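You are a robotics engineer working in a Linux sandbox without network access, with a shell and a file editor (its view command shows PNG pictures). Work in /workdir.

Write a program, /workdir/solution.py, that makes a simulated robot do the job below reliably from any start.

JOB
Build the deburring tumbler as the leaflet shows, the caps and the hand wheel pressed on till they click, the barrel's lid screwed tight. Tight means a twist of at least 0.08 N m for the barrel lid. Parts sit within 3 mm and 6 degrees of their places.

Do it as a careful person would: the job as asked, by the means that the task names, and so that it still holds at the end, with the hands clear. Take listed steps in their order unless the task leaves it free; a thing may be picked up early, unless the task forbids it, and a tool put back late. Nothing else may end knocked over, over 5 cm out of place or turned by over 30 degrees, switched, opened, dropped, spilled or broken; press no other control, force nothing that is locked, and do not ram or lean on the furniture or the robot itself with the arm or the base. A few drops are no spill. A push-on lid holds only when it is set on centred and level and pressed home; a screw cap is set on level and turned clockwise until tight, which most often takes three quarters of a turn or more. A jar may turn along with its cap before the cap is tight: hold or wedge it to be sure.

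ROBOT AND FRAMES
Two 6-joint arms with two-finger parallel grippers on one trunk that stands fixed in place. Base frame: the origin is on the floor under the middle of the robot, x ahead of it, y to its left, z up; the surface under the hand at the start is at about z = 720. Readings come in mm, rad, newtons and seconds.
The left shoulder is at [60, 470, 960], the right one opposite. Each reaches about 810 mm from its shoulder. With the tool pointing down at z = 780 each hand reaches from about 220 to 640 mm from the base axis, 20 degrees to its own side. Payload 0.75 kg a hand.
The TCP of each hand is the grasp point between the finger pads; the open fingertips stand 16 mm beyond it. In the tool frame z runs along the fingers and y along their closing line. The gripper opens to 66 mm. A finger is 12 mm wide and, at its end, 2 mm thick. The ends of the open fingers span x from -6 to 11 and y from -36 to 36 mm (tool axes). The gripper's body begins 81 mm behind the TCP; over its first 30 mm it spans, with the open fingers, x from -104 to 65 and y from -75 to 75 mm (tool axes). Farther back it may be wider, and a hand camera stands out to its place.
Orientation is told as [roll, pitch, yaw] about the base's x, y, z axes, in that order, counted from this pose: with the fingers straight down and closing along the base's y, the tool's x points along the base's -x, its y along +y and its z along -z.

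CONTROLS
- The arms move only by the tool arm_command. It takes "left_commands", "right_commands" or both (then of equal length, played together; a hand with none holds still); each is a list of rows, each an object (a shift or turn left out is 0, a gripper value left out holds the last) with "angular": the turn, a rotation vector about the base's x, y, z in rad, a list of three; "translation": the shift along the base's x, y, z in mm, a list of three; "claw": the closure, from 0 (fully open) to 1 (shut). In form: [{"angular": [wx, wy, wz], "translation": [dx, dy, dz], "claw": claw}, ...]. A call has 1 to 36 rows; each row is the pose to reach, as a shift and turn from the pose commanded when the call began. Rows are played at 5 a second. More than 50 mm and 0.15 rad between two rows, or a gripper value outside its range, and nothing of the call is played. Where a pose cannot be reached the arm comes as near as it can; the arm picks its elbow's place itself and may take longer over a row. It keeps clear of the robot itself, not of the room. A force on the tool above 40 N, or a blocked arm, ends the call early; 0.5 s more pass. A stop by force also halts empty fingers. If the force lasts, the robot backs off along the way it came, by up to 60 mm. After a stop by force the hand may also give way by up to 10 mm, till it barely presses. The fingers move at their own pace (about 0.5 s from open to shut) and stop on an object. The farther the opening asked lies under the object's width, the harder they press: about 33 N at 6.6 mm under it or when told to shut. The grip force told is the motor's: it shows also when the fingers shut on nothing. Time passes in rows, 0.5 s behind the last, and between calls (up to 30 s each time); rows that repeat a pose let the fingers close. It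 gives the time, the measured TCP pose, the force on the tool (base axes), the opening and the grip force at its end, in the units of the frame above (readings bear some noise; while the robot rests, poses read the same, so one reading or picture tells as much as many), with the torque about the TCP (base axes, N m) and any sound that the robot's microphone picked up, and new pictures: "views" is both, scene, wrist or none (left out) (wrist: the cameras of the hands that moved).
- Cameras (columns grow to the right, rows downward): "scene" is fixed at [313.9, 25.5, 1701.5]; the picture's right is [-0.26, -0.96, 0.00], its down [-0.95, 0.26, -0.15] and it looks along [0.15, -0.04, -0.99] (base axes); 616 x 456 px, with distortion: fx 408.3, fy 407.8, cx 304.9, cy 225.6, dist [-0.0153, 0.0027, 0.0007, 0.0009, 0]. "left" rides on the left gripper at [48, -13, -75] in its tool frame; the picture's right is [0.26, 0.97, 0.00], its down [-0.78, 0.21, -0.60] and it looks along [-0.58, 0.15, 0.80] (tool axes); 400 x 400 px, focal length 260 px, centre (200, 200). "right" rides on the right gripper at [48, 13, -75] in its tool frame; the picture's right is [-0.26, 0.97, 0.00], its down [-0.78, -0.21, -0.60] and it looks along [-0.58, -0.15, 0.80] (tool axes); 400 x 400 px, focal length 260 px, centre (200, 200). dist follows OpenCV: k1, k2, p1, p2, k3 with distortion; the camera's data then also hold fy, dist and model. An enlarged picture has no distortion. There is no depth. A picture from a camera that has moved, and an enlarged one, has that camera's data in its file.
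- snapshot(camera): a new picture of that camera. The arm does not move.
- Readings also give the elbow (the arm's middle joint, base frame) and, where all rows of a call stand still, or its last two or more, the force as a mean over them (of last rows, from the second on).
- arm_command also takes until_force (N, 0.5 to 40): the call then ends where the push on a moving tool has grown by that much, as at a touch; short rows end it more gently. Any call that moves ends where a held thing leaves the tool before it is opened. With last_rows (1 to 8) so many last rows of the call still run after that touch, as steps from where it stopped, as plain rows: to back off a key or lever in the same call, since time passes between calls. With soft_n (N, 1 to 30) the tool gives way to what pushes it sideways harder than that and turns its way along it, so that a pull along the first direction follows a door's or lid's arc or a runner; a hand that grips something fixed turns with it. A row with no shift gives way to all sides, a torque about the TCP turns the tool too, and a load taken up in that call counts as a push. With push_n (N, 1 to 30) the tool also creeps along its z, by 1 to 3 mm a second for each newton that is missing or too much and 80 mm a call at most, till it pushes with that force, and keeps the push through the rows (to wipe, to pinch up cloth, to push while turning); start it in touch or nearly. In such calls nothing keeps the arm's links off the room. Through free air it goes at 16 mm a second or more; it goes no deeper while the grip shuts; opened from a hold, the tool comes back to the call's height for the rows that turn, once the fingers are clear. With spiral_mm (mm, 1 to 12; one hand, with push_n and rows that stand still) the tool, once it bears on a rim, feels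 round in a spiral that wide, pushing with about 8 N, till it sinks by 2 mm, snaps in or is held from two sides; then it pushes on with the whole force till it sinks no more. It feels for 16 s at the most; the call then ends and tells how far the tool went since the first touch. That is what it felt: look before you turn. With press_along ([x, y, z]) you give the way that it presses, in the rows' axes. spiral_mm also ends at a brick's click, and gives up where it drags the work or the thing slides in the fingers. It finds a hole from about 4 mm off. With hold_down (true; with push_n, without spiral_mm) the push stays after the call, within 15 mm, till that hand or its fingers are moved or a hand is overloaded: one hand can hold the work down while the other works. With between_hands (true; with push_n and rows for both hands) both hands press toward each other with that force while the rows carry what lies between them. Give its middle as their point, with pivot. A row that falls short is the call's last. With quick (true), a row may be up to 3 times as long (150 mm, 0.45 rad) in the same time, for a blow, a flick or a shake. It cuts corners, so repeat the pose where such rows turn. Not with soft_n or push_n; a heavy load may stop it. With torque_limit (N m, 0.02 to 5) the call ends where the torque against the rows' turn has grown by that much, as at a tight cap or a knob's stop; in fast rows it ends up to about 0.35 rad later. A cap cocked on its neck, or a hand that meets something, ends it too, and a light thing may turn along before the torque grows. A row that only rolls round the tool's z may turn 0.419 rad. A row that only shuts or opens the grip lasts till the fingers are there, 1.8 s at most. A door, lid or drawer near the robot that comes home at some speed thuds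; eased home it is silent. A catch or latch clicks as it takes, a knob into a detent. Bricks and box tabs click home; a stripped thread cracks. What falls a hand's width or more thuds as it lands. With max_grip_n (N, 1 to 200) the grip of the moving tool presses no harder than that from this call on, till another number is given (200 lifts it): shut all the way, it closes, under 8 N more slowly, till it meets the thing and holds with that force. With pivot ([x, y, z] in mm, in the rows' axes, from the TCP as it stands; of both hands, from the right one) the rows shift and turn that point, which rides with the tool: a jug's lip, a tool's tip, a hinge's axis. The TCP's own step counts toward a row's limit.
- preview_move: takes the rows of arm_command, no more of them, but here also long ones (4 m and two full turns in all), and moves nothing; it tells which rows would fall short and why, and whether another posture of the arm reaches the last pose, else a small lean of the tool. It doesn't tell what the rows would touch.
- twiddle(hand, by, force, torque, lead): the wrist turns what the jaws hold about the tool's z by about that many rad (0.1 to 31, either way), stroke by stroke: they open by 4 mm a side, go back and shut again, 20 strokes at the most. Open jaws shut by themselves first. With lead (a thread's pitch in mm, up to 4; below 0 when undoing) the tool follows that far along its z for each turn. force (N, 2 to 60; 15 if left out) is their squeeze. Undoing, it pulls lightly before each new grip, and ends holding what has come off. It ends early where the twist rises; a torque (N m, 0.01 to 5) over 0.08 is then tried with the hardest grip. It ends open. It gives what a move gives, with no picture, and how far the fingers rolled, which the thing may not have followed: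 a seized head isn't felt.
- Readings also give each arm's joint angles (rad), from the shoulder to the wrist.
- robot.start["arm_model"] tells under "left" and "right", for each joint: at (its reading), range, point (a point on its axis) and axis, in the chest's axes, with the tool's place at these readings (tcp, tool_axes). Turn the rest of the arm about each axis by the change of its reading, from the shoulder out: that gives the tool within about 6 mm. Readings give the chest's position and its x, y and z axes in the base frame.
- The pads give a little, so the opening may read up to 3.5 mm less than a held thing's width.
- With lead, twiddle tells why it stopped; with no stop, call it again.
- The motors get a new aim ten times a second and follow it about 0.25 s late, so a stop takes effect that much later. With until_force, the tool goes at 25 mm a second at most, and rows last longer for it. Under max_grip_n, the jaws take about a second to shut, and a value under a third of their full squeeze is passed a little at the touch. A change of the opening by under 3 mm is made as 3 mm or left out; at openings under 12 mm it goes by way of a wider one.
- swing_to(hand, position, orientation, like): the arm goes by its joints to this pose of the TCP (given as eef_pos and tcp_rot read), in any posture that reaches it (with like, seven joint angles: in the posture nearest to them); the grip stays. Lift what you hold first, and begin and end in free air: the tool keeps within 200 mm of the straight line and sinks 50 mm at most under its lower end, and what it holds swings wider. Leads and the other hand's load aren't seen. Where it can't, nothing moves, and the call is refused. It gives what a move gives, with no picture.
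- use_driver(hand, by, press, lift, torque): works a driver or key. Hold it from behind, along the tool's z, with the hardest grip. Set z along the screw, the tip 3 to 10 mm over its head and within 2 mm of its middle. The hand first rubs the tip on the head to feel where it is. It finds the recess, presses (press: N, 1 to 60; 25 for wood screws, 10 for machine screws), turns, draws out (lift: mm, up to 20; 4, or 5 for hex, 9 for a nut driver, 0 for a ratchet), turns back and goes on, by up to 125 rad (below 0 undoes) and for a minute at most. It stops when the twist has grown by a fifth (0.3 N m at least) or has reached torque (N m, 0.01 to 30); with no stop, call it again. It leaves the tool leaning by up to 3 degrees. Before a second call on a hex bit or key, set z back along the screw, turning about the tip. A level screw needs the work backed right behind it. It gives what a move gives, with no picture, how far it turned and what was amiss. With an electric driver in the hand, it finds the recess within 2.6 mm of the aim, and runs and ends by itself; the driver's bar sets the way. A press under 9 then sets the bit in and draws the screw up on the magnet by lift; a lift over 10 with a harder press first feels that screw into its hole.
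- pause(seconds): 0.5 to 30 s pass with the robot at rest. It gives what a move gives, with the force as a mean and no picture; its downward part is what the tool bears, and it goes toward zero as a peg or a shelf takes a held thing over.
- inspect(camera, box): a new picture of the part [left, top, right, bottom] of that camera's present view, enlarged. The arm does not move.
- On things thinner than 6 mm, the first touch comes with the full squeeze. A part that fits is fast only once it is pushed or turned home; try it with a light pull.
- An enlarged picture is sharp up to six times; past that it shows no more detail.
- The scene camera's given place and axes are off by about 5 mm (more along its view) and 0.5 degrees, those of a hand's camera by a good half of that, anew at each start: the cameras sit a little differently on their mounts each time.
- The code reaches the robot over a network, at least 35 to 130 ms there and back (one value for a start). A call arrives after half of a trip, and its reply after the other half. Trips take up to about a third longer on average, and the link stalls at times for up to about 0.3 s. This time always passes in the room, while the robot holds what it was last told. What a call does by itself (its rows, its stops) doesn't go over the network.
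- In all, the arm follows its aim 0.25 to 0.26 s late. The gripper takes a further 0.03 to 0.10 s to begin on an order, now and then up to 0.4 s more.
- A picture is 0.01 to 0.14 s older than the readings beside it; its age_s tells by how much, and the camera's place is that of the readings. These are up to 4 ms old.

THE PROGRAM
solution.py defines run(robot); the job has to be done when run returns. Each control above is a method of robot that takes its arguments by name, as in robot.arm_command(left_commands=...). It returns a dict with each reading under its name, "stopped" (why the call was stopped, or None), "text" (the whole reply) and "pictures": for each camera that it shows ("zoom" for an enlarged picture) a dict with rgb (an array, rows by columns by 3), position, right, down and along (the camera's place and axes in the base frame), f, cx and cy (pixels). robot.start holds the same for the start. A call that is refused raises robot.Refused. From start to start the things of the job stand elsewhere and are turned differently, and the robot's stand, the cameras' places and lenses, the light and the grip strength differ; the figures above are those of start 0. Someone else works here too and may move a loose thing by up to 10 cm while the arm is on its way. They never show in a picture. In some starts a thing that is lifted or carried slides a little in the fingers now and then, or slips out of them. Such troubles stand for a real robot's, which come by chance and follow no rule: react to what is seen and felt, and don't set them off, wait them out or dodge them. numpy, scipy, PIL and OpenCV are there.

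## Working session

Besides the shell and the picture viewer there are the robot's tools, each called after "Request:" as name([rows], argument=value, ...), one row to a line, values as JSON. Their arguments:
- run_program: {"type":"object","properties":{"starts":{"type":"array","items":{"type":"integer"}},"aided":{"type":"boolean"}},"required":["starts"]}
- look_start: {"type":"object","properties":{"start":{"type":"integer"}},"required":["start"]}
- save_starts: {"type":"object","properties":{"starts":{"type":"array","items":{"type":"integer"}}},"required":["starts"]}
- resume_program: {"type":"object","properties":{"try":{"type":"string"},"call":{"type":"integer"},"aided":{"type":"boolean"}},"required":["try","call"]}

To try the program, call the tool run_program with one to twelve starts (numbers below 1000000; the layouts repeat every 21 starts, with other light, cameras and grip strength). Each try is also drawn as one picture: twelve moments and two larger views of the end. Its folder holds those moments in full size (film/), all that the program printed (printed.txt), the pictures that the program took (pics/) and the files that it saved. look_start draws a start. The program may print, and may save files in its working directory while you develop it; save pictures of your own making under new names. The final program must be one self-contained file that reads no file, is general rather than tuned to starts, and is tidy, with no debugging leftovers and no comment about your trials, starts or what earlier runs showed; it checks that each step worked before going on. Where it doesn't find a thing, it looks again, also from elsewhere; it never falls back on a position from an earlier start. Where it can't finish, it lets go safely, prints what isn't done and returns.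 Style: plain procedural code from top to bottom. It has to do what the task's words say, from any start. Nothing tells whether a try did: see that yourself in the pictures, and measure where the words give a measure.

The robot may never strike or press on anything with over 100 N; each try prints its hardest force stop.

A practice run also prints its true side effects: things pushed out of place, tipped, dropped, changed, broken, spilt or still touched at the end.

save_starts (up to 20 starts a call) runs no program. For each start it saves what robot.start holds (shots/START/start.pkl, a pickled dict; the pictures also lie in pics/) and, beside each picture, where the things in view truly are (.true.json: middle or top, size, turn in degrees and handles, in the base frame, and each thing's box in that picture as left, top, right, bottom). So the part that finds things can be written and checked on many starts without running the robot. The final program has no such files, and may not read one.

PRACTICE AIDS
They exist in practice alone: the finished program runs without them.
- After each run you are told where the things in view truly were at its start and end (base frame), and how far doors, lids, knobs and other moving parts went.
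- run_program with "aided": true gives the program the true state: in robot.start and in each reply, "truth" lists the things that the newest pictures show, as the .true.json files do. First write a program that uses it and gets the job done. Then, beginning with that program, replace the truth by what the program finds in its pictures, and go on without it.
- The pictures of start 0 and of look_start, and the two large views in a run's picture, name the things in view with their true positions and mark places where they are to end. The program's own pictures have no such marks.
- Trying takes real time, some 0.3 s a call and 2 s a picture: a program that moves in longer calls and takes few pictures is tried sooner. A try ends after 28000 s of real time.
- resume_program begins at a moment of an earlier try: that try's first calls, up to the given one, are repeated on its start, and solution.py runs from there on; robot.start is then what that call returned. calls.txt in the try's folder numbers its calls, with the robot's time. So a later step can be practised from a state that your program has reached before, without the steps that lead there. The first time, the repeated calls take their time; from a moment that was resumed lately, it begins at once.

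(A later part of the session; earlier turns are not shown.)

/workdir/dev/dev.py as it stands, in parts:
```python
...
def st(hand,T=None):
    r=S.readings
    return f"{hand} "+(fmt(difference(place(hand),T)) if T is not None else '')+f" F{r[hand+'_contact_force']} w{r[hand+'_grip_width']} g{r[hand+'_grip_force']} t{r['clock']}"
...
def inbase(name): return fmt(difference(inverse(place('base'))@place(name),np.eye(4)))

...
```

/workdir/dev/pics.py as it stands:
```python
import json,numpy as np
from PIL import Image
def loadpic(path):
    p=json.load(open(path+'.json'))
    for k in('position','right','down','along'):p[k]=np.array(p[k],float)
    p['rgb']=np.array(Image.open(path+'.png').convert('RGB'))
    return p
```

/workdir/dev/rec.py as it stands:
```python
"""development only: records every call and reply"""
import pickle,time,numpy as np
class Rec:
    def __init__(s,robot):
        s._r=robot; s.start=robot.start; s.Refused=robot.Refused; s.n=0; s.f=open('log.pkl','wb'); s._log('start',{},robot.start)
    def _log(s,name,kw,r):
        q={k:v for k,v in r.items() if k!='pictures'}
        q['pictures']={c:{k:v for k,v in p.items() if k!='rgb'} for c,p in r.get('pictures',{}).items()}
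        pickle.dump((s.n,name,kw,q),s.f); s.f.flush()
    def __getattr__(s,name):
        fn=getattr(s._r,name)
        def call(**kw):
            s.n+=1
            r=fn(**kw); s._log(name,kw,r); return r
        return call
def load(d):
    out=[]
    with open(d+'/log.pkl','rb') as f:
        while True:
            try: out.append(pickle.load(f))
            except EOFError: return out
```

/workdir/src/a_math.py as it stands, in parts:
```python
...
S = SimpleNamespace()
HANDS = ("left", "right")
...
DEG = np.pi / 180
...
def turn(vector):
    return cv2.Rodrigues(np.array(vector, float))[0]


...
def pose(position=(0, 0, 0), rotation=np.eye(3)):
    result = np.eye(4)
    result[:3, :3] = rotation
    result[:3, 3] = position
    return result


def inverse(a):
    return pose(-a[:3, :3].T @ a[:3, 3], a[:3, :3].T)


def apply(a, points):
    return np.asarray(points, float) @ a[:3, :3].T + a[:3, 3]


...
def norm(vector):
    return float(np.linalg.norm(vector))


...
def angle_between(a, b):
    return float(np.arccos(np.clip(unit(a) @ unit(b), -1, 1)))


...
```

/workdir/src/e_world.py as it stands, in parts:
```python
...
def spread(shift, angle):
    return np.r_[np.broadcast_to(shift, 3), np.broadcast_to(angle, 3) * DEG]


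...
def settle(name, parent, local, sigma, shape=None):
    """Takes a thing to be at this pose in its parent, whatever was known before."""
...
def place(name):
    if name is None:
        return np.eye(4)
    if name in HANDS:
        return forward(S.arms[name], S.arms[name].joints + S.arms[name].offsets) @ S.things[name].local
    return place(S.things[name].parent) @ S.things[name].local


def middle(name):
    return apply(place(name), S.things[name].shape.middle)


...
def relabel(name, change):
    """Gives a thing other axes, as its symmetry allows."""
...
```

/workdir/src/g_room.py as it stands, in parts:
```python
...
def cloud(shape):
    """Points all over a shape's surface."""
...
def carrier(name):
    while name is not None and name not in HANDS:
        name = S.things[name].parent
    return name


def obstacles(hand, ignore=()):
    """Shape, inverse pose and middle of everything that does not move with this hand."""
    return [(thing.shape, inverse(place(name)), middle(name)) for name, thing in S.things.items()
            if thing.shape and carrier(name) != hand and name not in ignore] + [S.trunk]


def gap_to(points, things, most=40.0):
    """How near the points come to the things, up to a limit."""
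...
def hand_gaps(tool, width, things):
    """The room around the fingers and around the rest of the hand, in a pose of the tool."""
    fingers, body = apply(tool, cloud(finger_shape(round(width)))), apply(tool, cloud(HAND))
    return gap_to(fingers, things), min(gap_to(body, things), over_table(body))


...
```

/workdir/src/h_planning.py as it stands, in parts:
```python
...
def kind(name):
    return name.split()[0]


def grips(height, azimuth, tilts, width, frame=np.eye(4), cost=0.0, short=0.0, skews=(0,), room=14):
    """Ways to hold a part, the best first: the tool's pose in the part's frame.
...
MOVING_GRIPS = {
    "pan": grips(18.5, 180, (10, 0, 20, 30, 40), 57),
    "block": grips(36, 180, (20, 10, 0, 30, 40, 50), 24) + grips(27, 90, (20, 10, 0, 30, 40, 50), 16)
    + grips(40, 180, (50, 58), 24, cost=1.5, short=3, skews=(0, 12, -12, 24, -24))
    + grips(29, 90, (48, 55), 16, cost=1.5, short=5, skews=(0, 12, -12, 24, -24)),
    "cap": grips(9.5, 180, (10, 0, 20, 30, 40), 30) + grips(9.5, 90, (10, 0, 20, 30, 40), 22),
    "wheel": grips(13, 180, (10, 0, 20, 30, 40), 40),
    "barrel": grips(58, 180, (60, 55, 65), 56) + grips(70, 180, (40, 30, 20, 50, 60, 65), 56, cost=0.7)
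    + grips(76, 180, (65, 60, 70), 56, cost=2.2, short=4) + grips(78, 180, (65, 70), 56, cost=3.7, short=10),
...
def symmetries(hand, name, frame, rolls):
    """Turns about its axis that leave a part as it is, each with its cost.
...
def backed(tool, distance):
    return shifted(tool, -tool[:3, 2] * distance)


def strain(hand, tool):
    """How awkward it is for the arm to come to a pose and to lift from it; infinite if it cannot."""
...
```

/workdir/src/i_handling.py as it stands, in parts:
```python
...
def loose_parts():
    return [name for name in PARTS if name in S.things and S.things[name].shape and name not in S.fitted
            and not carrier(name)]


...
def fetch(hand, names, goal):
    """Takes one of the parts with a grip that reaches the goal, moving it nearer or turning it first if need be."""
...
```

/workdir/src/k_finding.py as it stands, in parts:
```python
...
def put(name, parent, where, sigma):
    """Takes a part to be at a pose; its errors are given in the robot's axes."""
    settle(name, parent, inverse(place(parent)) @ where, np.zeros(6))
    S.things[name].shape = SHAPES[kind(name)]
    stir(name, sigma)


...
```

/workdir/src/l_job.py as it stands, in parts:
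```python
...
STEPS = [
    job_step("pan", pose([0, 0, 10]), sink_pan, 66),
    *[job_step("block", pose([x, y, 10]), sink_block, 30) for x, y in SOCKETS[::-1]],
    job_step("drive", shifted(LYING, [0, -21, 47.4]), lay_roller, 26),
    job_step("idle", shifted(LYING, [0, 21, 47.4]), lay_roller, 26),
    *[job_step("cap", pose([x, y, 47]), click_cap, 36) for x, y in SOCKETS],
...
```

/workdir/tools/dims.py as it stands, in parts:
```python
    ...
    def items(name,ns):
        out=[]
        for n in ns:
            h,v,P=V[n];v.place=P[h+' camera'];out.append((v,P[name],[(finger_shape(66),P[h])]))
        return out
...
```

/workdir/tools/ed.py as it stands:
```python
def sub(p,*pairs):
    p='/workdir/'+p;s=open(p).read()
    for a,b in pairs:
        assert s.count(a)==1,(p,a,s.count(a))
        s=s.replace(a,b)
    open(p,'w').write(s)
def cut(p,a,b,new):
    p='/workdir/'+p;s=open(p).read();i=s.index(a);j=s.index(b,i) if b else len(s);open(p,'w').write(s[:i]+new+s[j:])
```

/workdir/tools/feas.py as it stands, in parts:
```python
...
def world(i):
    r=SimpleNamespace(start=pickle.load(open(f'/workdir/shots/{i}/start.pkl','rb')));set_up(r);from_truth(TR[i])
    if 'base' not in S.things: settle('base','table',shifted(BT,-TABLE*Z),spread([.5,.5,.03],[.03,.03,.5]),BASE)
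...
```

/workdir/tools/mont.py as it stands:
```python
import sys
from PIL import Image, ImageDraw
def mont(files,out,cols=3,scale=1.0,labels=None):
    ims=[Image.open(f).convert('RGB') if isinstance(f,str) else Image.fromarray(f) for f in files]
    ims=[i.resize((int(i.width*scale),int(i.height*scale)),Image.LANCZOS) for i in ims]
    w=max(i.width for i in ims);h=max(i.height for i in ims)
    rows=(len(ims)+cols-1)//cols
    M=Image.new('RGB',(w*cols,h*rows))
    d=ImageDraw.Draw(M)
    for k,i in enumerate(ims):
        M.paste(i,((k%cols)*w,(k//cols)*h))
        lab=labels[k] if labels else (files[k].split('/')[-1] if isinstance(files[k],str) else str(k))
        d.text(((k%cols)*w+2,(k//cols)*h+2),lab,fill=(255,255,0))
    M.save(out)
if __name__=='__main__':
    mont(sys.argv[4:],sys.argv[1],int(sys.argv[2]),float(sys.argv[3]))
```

```bash
cd /workdir && ls -t exp tools | head -90 | tr '\n' ' '; ls /tmp/*.py 2>/dev/null | tr '\n' ' '; cat dev/dev.py | head -90; cat dev/load.py
```

```text
exp: short.py onestep.py repcap.py rep.py res.py full.py d1.py e13.py e12.py e11.py e10.py e5.py e8.py e9.py e7.py common.py e6.py e4.py e3.py e2.py e1.py  tools: fails.py pandata.py seat.py moved.py innov.py armfit.py armdata.py mount3.py mount2.py mount.py capstat.py lint.py build.py stub.py findall.py cams.py res.sh sinks.py caps.py feas.py ov.py tr.py slides.py sum.sh det.py ed.py t2.py t4.py t3.py slack3.py slack2.py log.sh stiff.py feas2.py sys7.py sys6.py dims.py hand.py t1.py rect2.py sys5.py sys4.py sys3.py sys2.py fing2.py fing.py calib1.py calib0.py colstat.py basefit.py rect.py sysid.py lay.py mont.py /tmp/a.py /tmp/cps.py /tmp/e.py /tmp/e1.py /tmp/e2.py /tmp/j.py /tmp/j2.py /tmp/j3.py /tmp/j4.py /tmp/p.py /tmp/q.py /tmp/r.py /tmp/slips.py /tmp/slips2.py /tmp/t.py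 /tmp/t1.py /tmp/t2.py /tmp/t3.py /tmp/t4.py /tmp/t5.py /tmp/t6.py /tmp/t7.py """development harness: loads the sources, records calls"""
import glob,sys,pickle,json,time,os
sys.path[:0]=['/workdir/dev','/workdir/tools']
from PIL import Image
import rec
np.set_printoptions(linewidth=200,suppress=True,precision=2)
BT=pose([491,-110,720],turn([0,0,-135*DEG]))
LOG=open('dev.txt','w') if '/runs/' in os.getcwd() else sys.stdout
def say(*a): print(f'[{getattr(S.robot,"n",0)}]',*a,file=LOG,flush=True)
def fmt(d): return str(np.r_[d[:3],d[3:]/DEG].round(2))
def overlay(view,items,blockers=(),k=2,gam=.8,col=(255,0,255),crop=None):
    im=cv2.resize((255*(np.clip(view.image,0,255)/255)**gam).astype(np.uint8),None,fx=k,fy=k,interpolation=cv2.INTER_CUBIC)
    A=[]
    for it in items:
        if isinstance(it,str): sh,pl,bl=S.things[it].shape,place(it),in_the_way(view,it)
        else: (sh,pl),bl=it,list(blockers)
        P=visible_edges(view,sh,pl,bl)[0]
        for u in project(view,P):
            cv2.circle(im,tuple(np.round(((u+.5)*k-.5)*16).astype(int)),8,col,-1,cv2.LINE_AA,4);A.append(u*k)
    if crop and A:
        A=np.array(A);lo=np.maximum(A.min(0)-crop,0).astype(int);hi=(A.max(0)+crop).astype(int);im=im[lo[1]:hi[1],lo[0]:hi[0]]
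    return im
def shot(view,names,tag='',k=2):
    view.place=place(view.camera+' camera')
    Image.fromarray(overlay(view,names,k=k)).save(f'o{S.robot.n:04d}{tag}.jpg',quality=88)
def from_truth(truth):
    """puts the parts where the truth says"""
    kinds={'chip pan':'pan','bearing block':'block','drive roller':'drive','idle roller':'idle','tumbler barrel':'barrel','bearing cap':'cap','hand wheel':'wheel','barrel lid':'lid','tumbler base':'base'}
    n={}
    for t in truth:
        k=kinds.get(t['name'])
        if not k: continue
        n[k]=n.get(k,0)+1;name=f'{k} {n[k]}' if k in('block','cap') else k
        c=np.array(t['centre']);R=turn(Z*t['yaw']*DEG)
        if k in('drive','idle'):
            a=turn(Z*(t['yaw']+90)*DEG)@X
            if a@BT[:3,0]<0:a=-a
            T=pose(c-a*(11 if k=='drive' else 0)-TABLE*Z,np.c_[Z,np.cross(a,Z),a]);sg=spread([.3,.6,.6],[.6,.1,.1])
        else: T=pose([c[0],c[1],0],R);sg=spread([.5,.5,.03],[.03,.03,.5])
        settle(name,'table',T,sg,SHAPES[k])
    for t in truth:
        if t['name']=='leaflet' and t['size'][0]>400:
            R=turn(Z*t['yaw']*DEG);settle('leaflet','table',pose(np.r_[t['centre'][:2],0]-R@Y*96.5,R),spread(1,.1),LEAFLET)
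    if 'leaflet' not in S.things: settle('leaflet','table',pose(apply(BT,[10,200,0])-TABLE*Z,BT[:3,:3]),spread(1,.1),LEAFLET)
    settle('edge','table',pose(apply(BT,[0,-200,0])-TABLE*Z,BT[:3,:3]),np.zeros(6))
    a,b=S.things['drive'].local,S.things['idle'].local;c=(a[:3,3]+b[:3,3])/2
    settle('rest','table',pose([c[0],c[1],0],turn(Z*heading(a[:3,2]))),spread(1,.1),REST)
def checkpoint(tag):
    d={k:v for k,v in S.__dict__.items() if k!='robot'};d['fitted']={n:[s is t for s in STEPS].index(True) for n,t in S.fitted.items()}
    for v in S.lenses.values(): v.maps={}
    pickle.dump((S.robot.n,d),open(f'cp_{tag}.pkl','wb'));say('checkpoint',tag)
def restore(robot,path):
    n,d=pickle.load(open(path,'rb'));S.sounds=[];S.__dict__.update(d);S.robot=robot;robot.n=n;S.fitted={n:STEPS[i] for n,i in S.fitted.items()}
    for name,t in S.things.items():
        k=name.split()[0]
        if k in SHAPES and t.shape: t.shape=SHAPES[k]
        if name.endswith('fingers'): t.shape=finger_shape(S.arms[k].width)
    if 'trunk' in S.things: S.things['trunk'].shape=None
    S.trunk=TRUNK,inverse(pose([0,0,960])),apply(pose([0,0,960]),TRUNK.middle)
    if 'edge' not in S.things: settle('edge','table',pose(apply(BT,[0,-200,0])-TABLE*Z,BT[:3,:3]),np.zeros(6))
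def doubt(name, other):
    slope = relative(name, other)
    return slope @ S.covariance @ slope.T
_observe=observe
def observe(view,name,*a,**k):
    c=view.camera+' camera';A=place(name);rel=inverse(place(c))@A;sd=np.sqrt(np.diag(doubt(name,c)))
    sh=_observe(view,name,*a,**k)
    if 'fingers' not in name or (sh or 0)<.7: say('  obs',view.camera,int(view.focal),name,sh and round(sh,2),fmt(difference(place(name),place(c)@rel)),'sd',fmt(sd))
    view.seen=getattr(view,'seen',[])+[name]
    if '/runs/' in os.getcwd():
        if not hasattr(view,'n'): view.n=S.robot.n
        view.place=place(c);Image.fromarray(overlay(view,view.seen,k=2 if view.camera!='scene' else 2)).save(f'o{view.n:04d}.jpg',quality=85)
    return sh
def st(hand,T=None):
    r=S.readings
    return f"{hand} "+(fmt(difference(place(hand),T)) if T is not None else '')+f" F{r[hand+'_contact_force']} w{r[hand+'_grip_width']} g{r[hand+'_grip_force']} t{r['clock']}"
def extra(r): return [l for l in r['text'].split('\n') if not l.startswith(('left_','right_','clock','chest','truth','right joints','left joints','stops so far')) and l.strip()]
def inbase(name): return fmt(difference(inverse(place('base'))@place(name),np.eye(4)))

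_command=command
def command(aims,claw=None,**o):
    r=_command(aims,claw,**o)
    e=extra(r)
    if e or r['stopped']: say('   !!',r['stopped'],e)
    return r
def true(name):
    """the truth of the nearest thing, in the base's frame"""
    t=S.readings.get('truth') or []
    c=middle(name);b=[x for x in t if x['name']=='tumbler base']
    if not t: return ''
import glob
for _f in sorted(glob.glob('/workdir/src/*.py'))+['/workdir/dev/dev.py']: exec(compile(open(_f).read(),_f,'exec'))
from pics import loadpic
from mont import mont
S.balance={k:np.ones(3,np.float32) for k in('left','right','scene')}
S.robot=None
def runpics(d):
    L=rec.load(d);fs=sorted(glob.glob(d+'/pics/*.png'));groups={}
    for f in fs: groups.setdefault(f.split('/')[-1].split('_')[0],[]).append(f[:-4])
    groups=[groups[k] for k in sorted(groups,key=int)]
    i=0;state={}
    for n,name,kw,r in L:
        state=dict(state,**{k:v for k,v in r.items() if k!='pictures'})
        if r['pictures']:
            for c in r['pictures']:
                f=[f for f in groups[i] if f.endswith(c)][0]
                yield n,(kw['camera'] if c=='zoom' else c),c=='zoom',f,state
            i+=1
```

```bash
cd /workdir && cat tools/moved.py; cat tools/feas2.py | head -50; ls shots | wc -l
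```

```text
exec(open('/workdir/dev/load.py').read())
SH=[np.array([60,470]),np.array([60,-470])];N=0
for d in sorted(glob.glob('/workdir/runs/0[3-9]*start*')):
    try: L=rec.load(d)
    except Exception: continue
    if len(L)<300 or not L[0][3].get('truth'): continue
    N+=1;st={};prev=None
    for n,name,kw,q in L:
        for k in('left_eef_pos','right_eef_pos','left_grip_width','right_grip_width'):
            if k in q: st[k]=q[k]
        tr=q.get('truth')
        if not tr: continue
        if prev is None: prev={};touch={}
        for nm in('tumbler barrel','barrel lid','hand wheel','chip pan','drive roller','idle roller','tumbler base','roller rest'):
            t=[x for x in tr if x['name']==nm]
            if not t: continue
            c=np.array(t[0]['centre'])
            if nm in prev and norm(c-prev[nm][0])>15 and abs(c[2]-prev[nm][0][2])<1 and not touch.get(nm) and c[2]<770:
                print(d.split('/')[-1],prev[nm][1],n,nm,prev[nm][0][:2],'->',c[:2],round(norm(c-prev[nm][0])),'dir',round(np.degrees(heading(c-prev[nm][0]))),'dyaw',round(t[0]['yaw']-prev[nm][2]),'reach',[round(norm(c[:2]-s)) for s in SH],'hands',[round(norm(st[h+'_eef_pos']-prev[nm][0])) for h in HANDS])
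            prev[nm]=(c,n,t[0]['yaw']);touch[nm]=any(st[h+'_grip_width']<60 and norm(st[h+'_eef_pos']-c)<70 for h in HANDS)
print(N)
exec(open('/workdir/tools/feas.py').read().split("if __name__")[0])
def diag(name,gs,clear=()):
    for n in clear: settle(n,'base',pose([0,0,-300]),spread(1,1))
    print(name,inbase(name),[round(norm((place(name)[:3,3]-S.arms[h].shoulder)[:2])) for h in HANDS])
    for h in HANDS:
        for g in gs:
            rows=[]
            for c in symmetries(h,name,place(name)):
                T=place(name)@c@g.tool;sp=norm(apply(T,S.arms[h].wrist)-S.arms[h].shoulder)
                if sp<612:
                    th=obstacles(h,[name]+[o+p for o in HANDS for p in('',' fingers')])
                    rows.append((round(sp),np.min([hand_gaps(backed(T,b),g.opening,th) for b in (0,20,40)],axis=0).round(),round(strain(h,T),1)))
            if rows: print('  ',h,g.width,g.tilt,[(a,b.tolist(),c) for a,b,c in sorted(rows,key=lambda r:r[0])[:3]])
BL=[f'block {k}' for k in(1,2,3,4)]
if __name__=='__main__':
  for i in (0,5,12,13,15):
    world(i);print(i);diag('barrel',MOVING_GRIPS['barrel'],BL)
  for i,n in((0,1),(9,4),(10,2),(12,4),(14,1),(15,1),(15,4)):
    world(i);print(i);diag(f'block {n}',MOVING_GRIPS['block'],[b for b in BL if b!=f'block {n}'])
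  for i in (2,13):
    world(i);print(i);diag('drive',FITTING_GRIPS['drive']);diag('idle',FITTING_GRIPS['idle'],['drive'])
  a=S.arms['right'];print(norm(a.upper),norm(a.lower))
120
```

```bash
cd /workdir && cat tools/feas.py; python3 tools/moved.py 2>&1 | tail -n 70 | cut -c1-200
```

```text
exec(open('/workdir/dev/load.py').read())
import time
cv2.setNumThreads(1)
TR=pickle.load(open('/workdir/truth0.pkl','rb'))
def world(i):
    r=SimpleNamespace(start=pickle.load(open(f'/workdir/shots/{i}/start.pkl','rb')));set_up(r);from_truth(TR[i])
    if 'base' not in S.things: settle('base','table',shifted(BT,-TABLE*Z),spread([.5,.5,.03],[.03,.03,.5]),BASE)
def d(p): return 'NONE' if p is None else f"{p.hand[0]}{p.grip.width}e{p.effort:.1f}"
def do(names,goal,hand='right',final=None):
    b=inverse(place('base'));names=[n for n in S.things if kind(n)==names and S.things[n].parent=='table'];s=f"{names[0][:2]}:"
    try: p=choose_way(hand,names,goal)
    except Trouble: settle(names[0],'base',b@goal,spread(1,1));return s+'NONE'
    name=p.name;s+=d(p)
    if p.effort>6: s+=str(apply(b,place(name)[:3,3])[:2].round())
    if p.detour: s+='>'+d(choose_fitting(hand,name,p.goal,goal))
    settle(name,'base',b@(goal if final is None else final),spread(1,1))
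    return s
if __name__=='__main__':
  for i in map(int,sys.argv[1:]):
    t=time.time();world(i);B=place('base');o=[]
    o+=[do('pan',B@pose([0,0,10]))]
    for (x,y) in SOCKETS[::-1]: o+=[do('block',B@pose([x,y,10]))]
    o+=[do('drive',B@pose([0,-21,47])@LYING),do('idle',B@pose([0,21,47])@LYING)]
    for k,(x,y) in enumerate(SOCKETS): o+=[do('cap',B@pose([x,y,47]))]
    o+=[do('wheel',B@pose([91,-21,47])@LYING@pose(rotation=turn(Z*np.pi)))]
    o+=[do('barrel',B@swivelled(BARREL,[0,0,66],SLANT),final=B@BARREL)]
    o+=[do('lid',B@pose([43.3-96.5,0,AXIS+4],turn(X*45*DEG)@turn(-Y*np.pi/2)),'left')]
    print(i,' '.join(o),f'{time.time()-t:.0f}s',flush=True)
034_start6 37 38 chip pan [417. -20.] -> [443.  48.] 73 dir 69 dyaw 0 reach [570, 644] hands [108, 480]
035_start6 472 473 chip pan [ 491. -108.] -> [510. -26.] 84 dir 77 dyaw -12 reach [670, 632] hands [607, 92]
035_start6 472 473 tumbler base [ 491. -110.] -> [510. -27.] 85 dir 77 dyaw -12 reach [670, 631] hands [613, 101]
036_start4 706 707 tumbler barrel [-111.  800.] -> [-185.  818.] 76 dir 166 dyaw 180 reach [426, 1311] hands [1093, 1313]
037_start26 610 611 tumbler barrel [658.  15.] -> [688. -36.] 59 dir -60 dyaw 0 reach [806, 763] hands [58, 577]
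044_start44 398 399 tumbler barrel [611. -21.] -> [660.  31.] 71 dir 47 dyaw 0 reach [743, 782] hands [568, 106]
050_start58 40 41 chip pan [357. -49.] -> [410. -25.] 58 dir 24 dyaw 0 reach [606, 566] hands [73, 447]
050_start79 43 44 chip pan [357. -49.] -> [406. -24.] 55 dir 27 dyaw 1 reach [603, 564] hands [75, 446]
051_start201 63 64 chip pan [456.  26.] -> [414.   1.] 49 dir -149 dyaw -1 reach [588, 589] hands [481, 54]
051_start201 65 66 chip pan [405.  -4.] -> [376. -21.] 34 dir -150 dyaw 0 reach [584, 549] hands [496, 69]
054_start213 40 41 chip pan [430.  -8.] -> [416. -35.] 30 dir -117 dyaw 0 reach [618, 562] hands [126, 492]
055_start206 669 670 barrel lid [ 466. -349.] -> [ 424. -321.] 50 dir 146 dyaw -6 reach [871, 393] hands [823, 52]
055_start206 671 672 barrel lid [ 422. -320.] -> [ 396. -303.] 31 dir 147 dyaw -2 reach [843, 375] hands [789, 69]
055_start212 637 638 barrel lid [393.  -8.] -> [378. -69.] 63 dir -104 dyaw 5 reach [626, 512] hands [55, 491]
055_start212 639 640 barrel lid [378. -70.] -> [ 370. -105.] 36 dir -103 dyaw 2 reach [653, 479] hands [98, 435]
055_start216 94 95 tumbler barrel [649. -44.] -> [ 687. -124.] 89 dir -65 dyaw 3 reach [864, 716] hands [602, 89]
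055_start218 518 519 tumbler barrel [614.  -3.] -> [711. -26.] 100 dir -13 dyaw 0 reach [818, 788] hands [554, 273]
056_start225 226 227 tumbler barrel [677.  37.] -> [759. -11.] 95 dir -30 dyaw 2 reach [849, 836] hands [87, 613]
057_start239 605 606 barrel lid [373. -26.] -> [323. -48.] 55 dir -156 dyaw 1 reach [581, 497] hands [50, 466]
057_start243 617 618 tumbler barrel [692. -47.] -> [651. -12.] 54 dir 140 dyaw 1 reach [763, 748] hands [627, 65]
057_start246 633 634 barrel lid [395.  -8.] -> [455.  14.] 64 dir 20 dyaw -1 reach [603, 625] hands [56, 484]
061_start265 537 538 tumbler barrel [667.  21.] -> [739. -40.] 94 dir -40 dyaw -4 reach [849, 804] hands [59, 590]
061_start266 660 661 barrel lid [330. -72.] -> [ 288. -118.] 62 dir -132 dyaw 2 reach [631, 419] hands [50, 423]
061_start266 662 663 barrel lid [ 287. -120.] -> [ 270. -139.] 25 dir -132 dyaw 0 reach [644, 392] hands [99, 386]
062_start252 583 584 tumbler barrel [660. -55.] -> [651. -72.] 19 dir -118 dyaw 2 reach [802, 713] hands [624, 63]
062_start252 664 665 barrel lid [395.  -9.] -> [452.  13.] 61 dir 21 dyaw -1 reach [602, 622] hands [53, 490]
064_start274 604 605 barrel lid [ 475. -296.] -> [ 450. -295.] 25 dir 178 dyaw 0 reach [859, 427] hands [781, 52]
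064_start274 606 607 barrel lid [ 437. -295.] -> [ 400. -295.] 37 dir 180 dyaw 1 reach [837, 382] hands [773, 61]
064_start280 556 557 barrel lid [ 400. -333.] -> [ 432. -277.] 64 dir 60 dyaw 5 reach [835, 419] hands [809, 52]
064_start280 557 558 barrel lid [ 432. -277.] -> [ 441. -261.] 18 dir 61 dyaw -1 reach [824, 435] hands [759, 87]
066_start290 116 117 chip pan [389. -27.] -> [439.  29.] 75 dir 48 dyaw 0 reach [581, 627] hands [520, 60]
066_start296 642 643 barrel lid [394.  -8.] -> [352. -57.] 65 dir -131 dyaw -11 reach [602, 506] hands [56, 489]
123
```

```bash
cd /workdir && cat > tools/mc.py <<'E'
"""offline: a part is moved at random, then the rest of the job is planned"""
exec(open('/workdir/tools/feas.py').read().split("def d(p)")[0])
say=lambda *a:None
def d(p): return f"{p.hand[0]}{p.name[:2]}{'D' if p.detour else ''}{p.effort:.0f}"
def seat(name,todo):
    settle(name,'base',todo.goal,spread(1,1));S.fitted[name]=todo
def plan_step(todo):
    names=[n for n in loose_parts() if kind(n)==todo.part];goal=place('base')@(todo.goal if todo.coming is None else todo.coming);o=[]
    def take(p):
        o.append(d(p));relabel(p.name,p.taken)
    def put_down(n,spot): put(n,'table',spot,spread([.5,.5,.03],.03))
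    globals().update(take=take,put_down=put_down)
    try: p=fetch(todo.hand,names,goal)
    except Trouble: seat(names[0],todo);return '>'.join(o+[todo.part+':NONE'])
    seat(p.name,todo);return '>'.join(o)
def case(seed,only=None):
    g=np.random.default_rng(seed);i=seed%21;world(i)
    name=g.choice(only or ['pan','pan','block','block','cap','cap','wheel','lid','barrel','base'])
    last=len(STEPS)-1 if name=='base' else max(k for k,s in enumerate(STEPS) if s.part==name)
    k=int(g.integers(0,last+1))
    for todo in STEPS[:k]:
        names=sorted([n for n in loose_parts() if kind(n)==todo.part],key=lambda n:-apply(inverse(place('edge')),middle(n))[1]);seat(names[0],todo)
    if name!='base': name=str(g.choice([n for n in loose_parts() if kind(n)==name]))
    was=place(name);things=obstacles('',[name]+list(S.fitted if name=='base' else [])+[h+p for h in HANDS for p in('',' fingers')])
    for _ in range(100):
        a=g.uniform(0,2*np.pi);T=pose(was[:3,3]+g.uniform(30,100)*np.array([np.cos(a),np.sin(a),0]),turn(Z*g.uniform(-15,15)*DEG)@was[:3,:3])
        P=apply(T,cloud(S.things[name].shape))
        if gap_to(P,things)>4 and apply(inverse(place('edge')),P)[:,1].min()>5: break
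    else: return None
    settle(name,'table',inverse(place('table'))@T,spread([.5,.5,.03],[.03,.03,.5]))
    return i,k,name,T,gap_to(P,things)
if __name__=='__main__':
  only=os.environ.get('ONLY') and os.environ['ONLY'].split(',')
  seeds=range(*map(int,sys.argv[1].split(':'))) if ':' in sys.argv[1] else map(int,sys.argv[1:])
  for seed in seeds:
    t=time.time();c=case(seed,only)
    if not c: continue
    i,k,name,T,gap=c;o=[]
    for todo in STEPS[k:]:
        near=name=='base' or todo.part==kind(name) or any(norm(middle(n)-T[:3,3])<150 for n in loose_parts() if kind(n)==todo.part)
        if near: o.append(plan_step(todo))
        else: seat([n for n in loose_parts() if kind(n)==todo.part][0],todo)
        if todo.part==kind(name) and name in S.fitted: break
    print(seed,'L',i,'k',k,name,T[:2,3].round(),'gap',round(gap),'reach',[round(norm((T[:3,3]-S.arms[h].shoulder)[:2])) for h in HANDS],' '.join(o),f'{time.time()-t:.0f}s',flush=True)
E
(OMP_NUM_THREADS=1 timeout 560 python3 tools/mc.py 0:400:2 > /tmp/mc0.txt 2>&1 &) ; OMP_NUM_THREADS=1 timeout 560 python3 tools/mc.py 1:400:2 > /tmp/mc1.txt 2>&1; cat /tmp/mc0.txt /tmp/mc1.txt | wc -l; grep -h NONE /tmp/mc0.txt /tmp/mc1.txt | cut -c1-200; tail -n 3 /tmp/mc1.txt
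```

```text
48
7 L 7 k 8 base [463. -23.] gap 7 reach [637, 602] cap:NONE rca2 rca4 rwh2 rbaD4>rba3 lid:NONE 13s
13 L 13 k 11 barrel [720. -46.] gap 25 reach [838, 784] barrel:NONE 0s
31 L 10 k 9 cap 1 [ 203. -198.] gap 7 reach [683, 307] rca2 cap:NONE 0s
39 L 18 k 7 base [504. -15.] gap 19 reach [657, 635] cap:NONE cap:NONE rca2 rca2 rwh1 barrel:NONE rliD5>lli3 41s
                                            ~~~~~^^^
  File "<string>", line 6, in world
FileNotFoundError: [Errno 2] No such file or directory: '/workdir/shots/20/start.pkl'
```

```bash
cd /workdir && ls shots | sort -n | head -30 | tr '\n' ' '; python3 -c "
import pickle;T=pickle.load(open('truth0.pkl','rb'));print(type(T),len(T))"; sed -i 's/i=seed%21;world/i=seed%20;world/' tools/mc.py
(OMP_NUM_THREADS=1 timeout 560 python3 tools/mc.py 0:600:2 > /tmp/mc0.txt 2>&1 &) ; OMP_NUM_THREADS=1 timeout 560 python3 tools/mc.py 1:600:2 > /tmp/mc1.txt 2>&1; cat /tmp/mc0.txt /tmp/mc1.txt | wc -l; grep -h NONE /tmp/mc0.txt /tmp/mc1.txt | cut -c1-200; tail -n 3 /tmp/mc1.txt
```

```text
0 1 2 3 4 5 6 7 8 9 10 11 12 13 14 15 16 17 18 19 43 47 50 51 52 53 54 55 56 57 <class 'dict'> 20
524
52 L 12 k 8 base [523. -32.] gap 40 reach [683, 637] cap:NONE rca2 rca2 rwh1 barrel:NONE rliD6>lli4 28s
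58 L 18 k 3 cap 3 [ 210. -190.] gap 14 reach [676, 318] rca2 rca3 rca2 cap:NONE 0s
72 L 12 k 11 base [428. -91.] gap 21 reach [671, 528] rwh2 rbaD7>rba2 lid:NONE 6s
126 L 6 k 0 block 1 [612.  70.] gap 9 reach [682, 773] lblD5>rbl1 lblD3>rbl2 block:NONE 1s
132 L 12 k 1 barrel [789. -55.] gap 22 reach [899, 839] barrel:NONE 0s
136 L 16 k 1 base [434. -74.] gap 5 reach [660, 545] rbl3 lblD5>rbl3 rbl4 lblD4>rbl3 rdr1 rid2 rca2 rca3 rca2 rcaD10>rca3 rwh2 rba2 lid:NONE 8s
194 L 14 k 12 base [396. -89.] gap 40 reach [652, 508] rba1 lid:NONE 3s
222 L 2 k 4 cap 2 [ 208. -147.] gap 13 reach [634, 356] rcaD5>rca2 rca3 rca2 cap:NONE 1s
240 L 0 k 8 barrel [703.   2.] gap 40 reach [795, 797] barrel:NONE 0s
360 L 0 k 12 barrel [725. -64.] gap 40 reach [853, 780] barrel:NONE 0s
398 L 18 k 11 base [430. -73.] gap 25 reach [657, 543] rwh2 lbaD4>rba2 lid:NONE 4s
406 L 6 k 0 barrel [736.   3.] gap 40 reach [822, 825] rblD5>rbl1 lblD5>rbl2 barrel:NONE 1s
488 L 8 k 0 base [ 457. -123.] gap 5 reach [714, 527] pan:NONE lblD4>rbl1 lblD4>rbl2 lblD3>rbl1 lblD3>rbl2 rdr3 rid4 rca2 rca3 rca3 rca2 rwh3 lbaD3>rba2 rliD5>lli3 10s
504 L 4 k 0 barrel [705.  17.] gap 40 reach [788, 808] lblD4>rbl1 lblD4>rbl2 barrel:NONE 1s
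528 L 8 k 0 pan [516.  53.] gap 8 reach [618, 694] pan:NONE 0s
540 L 0 k 1 block 1 [779. 122.] gap 40 reach [799, 931] lblD4>rbl1 rbl2 lblD3>rbl1 block:NONE 1s
560 L 0 k 6 barrel [722.   2.] gap 40 reach [811, 813] barrel:NONE 0s
580 L 0 k 0 block 3 [694. 119.] gap 7 reach [725, 865] rbl1 lblD4>rbl2 block:NONE lblD6>rbl2 1s
7 L 7 k 8 base [463. -23.] gap 7 reach [637, 602] cap:NONE rca2 rca4 rwh2 rbaD4>rba3 lid:NONE 13s
13 L 13 k 11 barrel [720. -46.] gap 25 reach [838, 784] barrel:NONE 0s
39 L 19 k 7 base [504. -15.] gap 40 reach [657, 635] cap:NONE cap:NONE rca2 rca2 rwh1 barrel:NONE rliD5>lli3 43s
45 L 5 k 8 base [ 442. -143.] gap 10 reach [722, 503] lcaD5>rca2 rca3 rca2 wheel:NONE lbaD4>rba1 rliD5>lli3 21s
55 L 15 k 11 base [ 408. -106.] gap 10 reach [673, 504] wheel:NONE lbaD7>rba2 lid:NONE 14s
123 L 3 k 0 pan [448.  72.] gap 4 reach [556, 667] pan:NONE 0s
143 L 3 k 5 base [479. -41.] gap 29 reach [661, 600] rdr1 rid3 rca4 rca4 rca2 rca2 rwh1 rbaD4>rba3 lid:NONE 7s
149 L 9 k 0 block 4 [663.  -5.] gap 7 reach [767, 762] rbl3 lblD4>rbl2 rbl2 block:NONE 1s
155 L 15 k 0 pan [484.   9.] gap 4 reach [626, 640] pan:NONE 0s
169 L 9 k 6 base [505. -68.] gap 28 reach [698, 600] rid3 cap:NONE rca4 rca2 rca4 rwh2 lbaD4>rba2 rliD4>lli3 34s
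197 L 17 k 13 base [451. -27.] gap 40 reach [633, 591] lid:NONE 2s
215 L 15 k 11 barrel [772.  65.] gap 40 reach [819, 891] barrel:NONE 0s
323 L 3 k 3 barrel [725.  -7.] gap 40 reach [819, 811] barrel:NONE 0s
371 L 11 k 4 base [500. -41.] gap 16 reach [674, 615] lblD6>rbl4 rdr2 rid3 cap:NONE cap:NONE rca2 rca2 rwh1 rbaD5>rba3 rliD5>lli3 38s
391 L 11 k 0 pan [455. -19.] gap 5 reach [629, 599] pan:NONE 0s
427 L 7 k 7 base [565. -47.] gap 8 reach [723, 659] cap:NONE cap:NONE rca3 rca3 rwh1 barrel:NONE rliD6>lli5 33s
447 L 7 k 7 cap 1 [ 202. -176.] gap 7 reach [661, 327] rca4 rca3 rca2 cap:NONE 1s
443 L 3 k 0 pan [410. -43.] gap 12 reach [620, 552] rpa3 0s
445 L 5 k 0 pan [440. -15.] gap 11 reach [616, 593] rpa4 0s
447 L 7 k 7 cap 1 [ 202. -176.] gap 7 reach [661, 327] rca4 rca3 rca2 cap:NONE 1s
```

```bash
cd /workdir && cat > /tmp/why.py <<'E'
exec(open('/workdir/tools/mc.py').read().split("if __name__")[0])
def why(name,gs):
    th=[(n,(t.shape,inverse(place(n)),middle(n))) for n,t in S.things.items() if t.shape and n!=name and not carrier(n)]+[('trunk',S.trunk)]
    for h in HANDS:
        rows=[]
        for g in gs:
            for c,_ in symmetries(h,name,place(name),(0,)):
                T=place(name)@c@g.approach;s=strain(h,T)
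                if s<np.inf:
                    gaps=[(min(np.min([hand_gaps(backed(T,b),g.opening,[t]) for b in (0,20,40)],axis=0)-[1,5]),n) for n,t in th]
                    rows.append((round(min(gaps)[0],1),[n for v,n in gaps if v<0],g.width,round(np.degrees(angle_between(T[:3,2],-Z))),round(s,1)))
        print('  ',h,len(rows),sorted(rows,key=lambda r:-r[0])[:3])
for seed in map(int,sys.argv[1:]):
    i,k,name,T,gap=case(seed);print(seed,name,inbase(name),'edge',apply(inverse(place('edge')),T[:3,3]).round())
    why(name,MOVING_GRIPS[kind(name)])
E
python3 /tmp/why.py 58 222 447 126 580 149 528 123 155 391 2>&1 | cut -c1-260; sed -n 1,144p src/b_shapes.py | grep -n -i "pan\|TRUNK\|BASE\b" 
```

```text
58 cap 3 [ 255.39 -142.61    0.      0.      0.     -1.97] edge [255.  57.   0.]
   left 1 [(np.float64(-66.3), ['trunk'], 22, 40, np.float64(1.8))]
   right 18 [(np.float64(-1.0), ['trunk'], 30, 40, np.float64(0.8)), (np.float64(-6.3), ['trunk'], 22, 40, np.float64(1.2)), (np.float64(-11.7), ['trunk'], 30, 30, np.float64(0.8))]
222 cap 2 [ 225.81 -174.01    0.      0.      0.      1.69] edge [226.  26.   0.]
   left 5 [(np.float64(-6.9), ['trunk'], 30, 40, np.float64(2.5)), (np.float64(-16.9), ['trunk'], 30, 30, np.float64(3.0)), (np.float64(-50.5), ['trunk'], 22, 20, np.float64(1.5))]
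   right 20 [(np.float64(-2.3), ['trunk'], 22, 40, np.float64(1.2)), (np.float64(-6.9), ['trunk'], 30, 40, np.float64(0.8)), (np.float64(-13.0), ['trunk'], 22, 30, np.float64(1.1))]
447 cap 1 [ 251.21 -157.79    0.      0.      0.     -4.11] edge [251.  42.   0.]
   left 2 [(np.float64(-58.4), ['trunk'], 22, 30, np.float64(1.6)), (np.float64(-67.9), ['trunk'], 22, 40, np.float64(0.7))]
   right 19 [(np.float64(-5.7), ['trunk'], 30, 40, np.float64(0.8)), (np.float64(-16.6), ['trunk'], 22, 40, np.float64(1.3)), (np.float64(-16.7), ['trunk'], 30, 30, np.float64(0.8))]
126 block 1 [-212.78  -41.45    0.      0.      0.     -3.31] edge [-213.  159.    0.]
   left 13 [(np.float64(-3.8), ['block 2', 'block 3'], 16, 48, np.float64(1.1)), (np.float64(-4.4), ['block 3'], 16, 30, np.float64(1.9)), (np.float64(-4.6), ['block 2', 'block 3'], 16, 48, np.float64(0.2))]
   right 0 []
580 block 3 [-305.55  -18.37    0.      0.      0.     21.76] edge [-306.  182.    0.]
   left 7 [(np.float64(-3.9), ['block 1'], 16, 48, np.float64(1.7)), (np.float64(-4.2), ['block 1'], 16, 48, np.float64(3.0)), (np.float64(-4.5), ['block 1'], 16, 48, np.float64(1.7))]
   right 0 []
149 block 4 [-195.99   47.18    0.      0.      0.    -12.84] edge [-196.  247.    0.]
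   left 0 []
   right 0 []
528 pan [-132.69  -97.32    0.      0.      0.     -6.59] edge [-133.  103.    0.]
   left 0 []
   right 1 [(np.float64(-4.1), ['block 2'], 57, 40, np.float64(0.9))]
123 pan [ -98.48 -158.61    0.      0.      0.      7.9 ] edge [-98.  41.   0.]
   left 9 [(np.float64(-2.1), ['block 3'], 57, 30, np.float64(2.3)), (np.float64(-2.4), ['block 3'], 57, 20, np.float64(1.0)), (np.float64(-3.1), ['block 3'], 57, 10, np.float64(0.6))]
   right 2 [(np.float64(-1.7), ['block 3'], 57, 40, np.float64(0.1)), (np.float64(-2.1), ['block 3'], 57, 30, np.float64(0.2))]
155 pan [-79.39 -89.13   0.     0.     0.    -3.28] edge [-79. 111.   0.]
   left 0 []
   right 3 [(np.float64(-1.9), ['base'], 57, 20, np.float64(0.5)), (np.float64(-1.9), ['base'], 57, 30, np.float64(0.1)), (np.float64(-3.1), ['base'], 57, 40, np.float64(0.5))]
391 pan [-38.43 -89.87   0.     0.     0.     0.91] edge [-38. 110.   0.]
   left 0 []
   right 4 [(np.float64(-0.8), ['base'], 57, 10, np.float64(0.2)), (np.float64(-1.3), ['base'], 57, 20, np.float64(0.0)), (np.float64(-1.5), ['base'], 57, 30, np.float64(0.1))]
110:def pan_shape(length=51.3, width=28.1, top=19.4):
134:BASE = make_shape(
140:TRUNK = make_shape([], [corners([-150, -560, -400], [177, 560, -130])])
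142:SHAPES = {"base": BASE, "pan": pan_shape(), "block": block_shape(), "drive": roller_shape(103),
```

```bash
cd /workdir && cat > tools/moved2.py <<'E'
exec(open('/workdir/dev/load.py').read())
from scipy.spatial import ConvexHull
N=0
def foot(t):
    sx,sy=t['size'][:2];R=turn(Z*t['yaw']*DEG)[:2,:2];u=np.linspace(-.5,.5,25)
    P=np.vstack([np.c_[u*sx,np.full(25,s*sy/2)] for s in(1,-1)]+[np.c_[np.full(25,s*sx/2),u*sy] for s in(1,-1)])
    return P@R.T+t['centre'][:2]
for d in sorted(glob.glob('/workdir/runs/0[3-9]*start*')):
    try: L=rec.load(d)
    except Exception: continue
    if len(L)<300 or not L[0][3].get('truth') or L[0][0]>5: continue
    N+=1;st={};known=None;done=False
    for n,name,kw,q in L:
        for k in('left_eef_pos','right_eef_pos','left_grip_width','right_grip_width'):
            if k in q: st[k]=q[k]
        tr=q.get('truth')
        if not tr: continue
        if known is None: known=[];hist=[]
        hist.append((st['left_eef_pos'],st['right_eef_pos'],st['left_grip_width'],st['right_grip_width']))
        for t in tr:
            c=np.array(t['centre'])
            if any(k['name']==t['name'] and norm(np.array(k['centre'])-c)<12 for k in known): continue
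            same=[k for k in known if k['name']==t['name']]
            held=any(min(norm(np.array(h[0])-c),norm(np.array(h[1])-c))<45 for h in hist[-12:])
            if n>25 and same and not held and abs(c[2]-same[0]['centre'][2])<1 and not done and t['name'] not in('leaflet',):
                src=min([k for k in same if not any(x['name']==t['name'] and norm(np.array(x['centre'])-k['centre'])<5 for x in tr)] or same,key=lambda k:norm(np.array(k['centre'])-c))
                if norm(np.array(src['centre'])-c)<110:
                    F=foot(t);g=sorted((round(np.linalg.norm(F[:,None]-foot(o)[None],axis=2).min()),o['name']) for o in tr if o is not t and o['name']!='leaflet')[:1]
                    print(d.split('/')[-1],n,t['name'],np.array(src['centre'][:2]).round(),'->',c[:2].round(),round(norm(np.array(src['centre'])-c)),g);done=True
            known.append(t)
print(N)
E
python3 tools/moved2.py 2>&1 | tail -n 70 | cut -c1-150
```

```text
034_start6 38 chip pan [417. -20.] -> [443.  48.] 73 [(35, 'bearing block')]
035_start6 473 tumbler base [ 491. -110.] -> [510. -27.] 85 [(1, 'bearing cap')]
037_start26 611 tumbler barrel [658.  15.] -> [688. -36.] 59 [(81, 'bearing cap')]
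037_start31 806 bearing cap [ 366. -222.] -> [ 381. -184.] 41 [(0, 'drive roller')]
037_start32 565 bearing cap [336. -76.] -> [395. -48.] 65 [(37, 'tumbler base')]
037_start33 662 buckle prong [741. 127.] -> [815.  62.] 98 [(105, 'tumbler barrel')]
037_start34 452 bearing cap [307. -66.] -> [287. -86.] 28 [(94, 'tumbler base')]
040_start45 449 bearing cap [ 335. -110.] -> [ 318. -134.] 29 [(24, 'bearing cap')]
044_start44 399 tumbler barrel [611. -21.] -> [660.  31.] 71 [(45, 'roller rest')]
047_start46 596 bearing cap [ 291. -114.] -> [371. -91.] 83 [(25, 'tumbler base')]
050_start58 41 chip pan [357. -49.] -> [410. -25.] 58 [(29, 'tumbler base')]
050_start79 44 chip pan [357. -49.] -> [406. -24.] 55 [(32, 'tumbler base')]
051_start201 64 chip pan [456.  26.] -> [414.   1.] 49 [(47, 'tumbler base')]
051_start202 502 bearing cap [ 342. -110.] -> [ 325. -176.] 68 [(39, 'bearing cap')]
051_start204 338 bearing cap [ 284. -255.] -> [ 211. -224.] 79 [(58, 'bearing cap')]
051_start47 87 buckle prong [672. 205.] -> [716. 289.] 95 [(65, 'buckle prong')]
054_start213 41 chip pan [430.  -8.] -> [416. -35.] 30 [(14, 'bearing cap')]
055_start206 670 barrel lid [ 466. -349.] -> [ 424. -321.] 50 [(95, 'tumbler base')]
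055_start212 638 barrel lid [392.  -9.] -> [378. -69.] 62 [(35, 'tumbler base')]
055_start216 95 tumbler barrel [649. -44.] -> [ 687. -124.] 89 [(27, 'roller rest')]
055_start218 519 tumbler barrel [614.  -3.] -> [711. -26.] 100 [(39, 'roller rest')]
056_start222 560 buckle prong [741. 127.] -> [815.  62.] 98 [(105, 'tumbler barrel')]
056_start225 227 tumbler barrel [677.  37.] -> [759. -11.] 95 [(89, 'buckle prong')]
057_start239 606 barrel lid [370. -28.] -> [323. -48.] 51 [(86, 'tumbler base')]
057_start243 618 tumbler barrel [692. -47.] -> [651. -12.] 54 [(56, 'tumbler base')]
057_start246 634 barrel lid [393. -10.] -> [455.  14.] 67 [(39, 'tumbler base')]
061_start264 634 buckle prong [741. 127.] -> [814.  62.] 98 [(105, 'tumbler barrel')]
061_start265 538 tumbler barrel [667.  21.] -> [739. -40.] 94 [(115, 'buckle prong')]
061_start266 661 barrel lid [330. -73.] -> [ 288. -118.] 62 [(80, 'hand wheel')]
061_start272 407 bearing cap [351. -85.] -> [ 364. -141.] 57 [(13, 'tumbler base')]
062_start252 665 barrel lid [393. -12.] -> [452.  13.] 64 [(38, 'tumbler base')]
064_start274 605 barrel lid [ 475. -296.] -> [ 450. -295.] 25 [(66, 'tumbler base')]
064_start280 557 barrel lid [ 400. -333.] -> [ 432. -277.] 64 [(54, 'tumbler base')]
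064_start281 415 bearing cap [ 242. -186.] -> [ 206. -233.] 59 [(127, 'hand wheel')]
064_start284 390 bearing cap [336. -76.] -> [361. -78.] 25 [(40, 'tumbler base')]
066_start285 615 buckle prong [741. 127.] -> [815.  62.] 98 [(105, 'tumbler barrel')]
066_start288 422 bearing cap [ 263. -153.] -> [ 260. -168.] 15 [(44, 'bearing cap')]
066_start291 344 bearing cap [ 303. -174.] -> [ 291. -178.] 13 [(17, 'bearing cap')]
066_start292 368 bearing cap [ 345. -174.] -> [ 364. -151.] 30 [(20, 'tumbler base')]
066_start293 572 buckle prong [741. 127.] -> [814.  62.] 98 [(119, 'tumbler barrel')]
066_start295 378 bearing cap [ 331. -206.] -> [ 348. -155.] 54 [(33, 'tumbler base')]
066_start296 643 barrel lid [392.  -9.] -> [352. -57.] 63 [(58, 'tumbler base')]
123
```

```bash
cd /workdir && python3 - <<'E'
exec(open('/workdir/tools/ed.py').read())
sub('src/h_planning.py',
('''    "pan": grips(18.5, 180, (10, 0, 20, 30, 40), 57),
''','''    "pan": [grip for short in (0, 28, -28) for grip in grips(18.5, 180, (10, 0, 20, 30, 40), 57, cost=abs(short) / 20, short=short)],
'''),
('''    "cap": grips(9.5, 180, (10, 0, 20, 30, 40), 30) + grips(9.5, 90, (10, 0, 20, 30, 40), 22),
''','''    "cap": grips(9.5, 180, (10, 0, 20, 30, 40), 30) + grips(9.5, 90, (10, 0, 20, 30, 40), 22)
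    + grips(10.5, 180, (48, 55), 30, cost=2) + grips(10.5, 90, (48, 55), 22, cost=2),
'''))
E
sed -i 's/gap_to(P,things)>4 and/gap_to(P,things)>float(os.environ.get("GAP",4)) and/' tools/mc.py
python3 tools/mc.py 58 222 447 528 123 155 391 | cut -c1-150; python3 /tmp/why.py 58 222 447 | cut -c1-200
(GAP=6 ONLY=pan OMP_NUM_THREADS=1 timeout 400 python3 tools/mc.py 1000:1400 > /tmp/mc0.txt 2>&1 &) ; GAP=6 ONLY=cap,cap,cap,wheel,lid OMP_NUM_THREADS=1 timeout 400 python3 tools/mc.py 2000:2500 > /tmp/mc1.txt 2>&1; sleep 20; wc -l /tmp/mc0.txt /tmp/mc1.txt; grep -h NONE /tmp/mc0.txt /tmp/mc1.txt | cut -c1-200
```

```text
58 L 18 k 3 cap 3 [ 210. -190.] gap 14 reach [676, 318] rca2 rca3 rca2 rcaD8>rca2 2s
222 L 2 k 4 cap 2 [ 208. -147.] gap 13 reach [634, 356] rcaD5>rca2 rca3 rca2 rcaD9>rca2 1s
447 L 7 k 7 cap 1 [ 202. -176.] gap 7 reach [661, 327] rca4 rca3 rca2 rcaD9>rca2 1s
528 L 8 k 0 pan [516.  53.] gap 8 reach [618, 694] rpaD8>rpa3 0s
123 L 3 k 0 pan [448.  72.] gap 4 reach [556, 667] rpaD7>rpa3 0s
155 L 15 k 0 pan [484.   9.] gap 4 reach [626, 640] rpaD9>rpa5 0s
391 L 11 k 0 pan [455. -19.] gap 5 reach [629, 599] pan:NONE 0s
58 cap 3 [ 255.39 -142.61    0.      0.      0.     -1.97] edge [255.  57.   0.]
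   left 3 [(np.float64(-66.3), ['trunk'], 22, 40, np.float64(1.8)), (np.float64(-71.6), ['trunk'], 22, 48, np.float64(1.3)), (np.float64(-81.7), ['trunk'], 22, 55, np.float64(1.6))]
   right 24 [(np.float64(3.6), [], 30, 48, np.float64(0.8)), (np.float64(1.3), [], 22, 48, np.float64(1.3)), (np.float64(1.1), [], 22, 55, np.float64(1.3))]
222 cap 2 [ 225.81 -174.01    0.      0.      0.      1.69] edge [226.  26.   0.]
   left 8 [(np.float64(0.7), [], 30, 48, np.float64(2.6)), (np.float64(-6.9), ['trunk'], 30, 40, np.float64(2.5)), (np.float64(-16.9), ['trunk'], 30, 30, np.float64(3.0))]
   right 26 [(np.float64(5.2), [], 22, 48, np.float64(1.2)), (np.float64(1.1), [], 22, 55, np.float64(1.3)), (np.float64(0.7), [], 30, 48, np.float64(0.8))]
447 cap 1 [ 251.21 -157.79    0.      0.      0.     -4.11] edge [251.  42.   0.]
   left 4 [(np.float64(-58.4), ['trunk'], 22, 30, np.float64(1.6)), (np.float64(-67.9), ['trunk'], 22, 40, np.float64(0.7)), (np.float64(-74.0), ['trunk'], 22, 48, np.float64(1.0))]
   right 25 [(np.float64(1.2), [], 30, 48, np.float64(0.8)), (np.float64(1.1), [], 30, 55, np.float64(0.8)), (np.float64(-3.5), ['trunk'], 22, 55, np.float64(1.4))]
  400 /tmp/mc0.txt
  326 /tmp/mc1.txt
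  726 total
```

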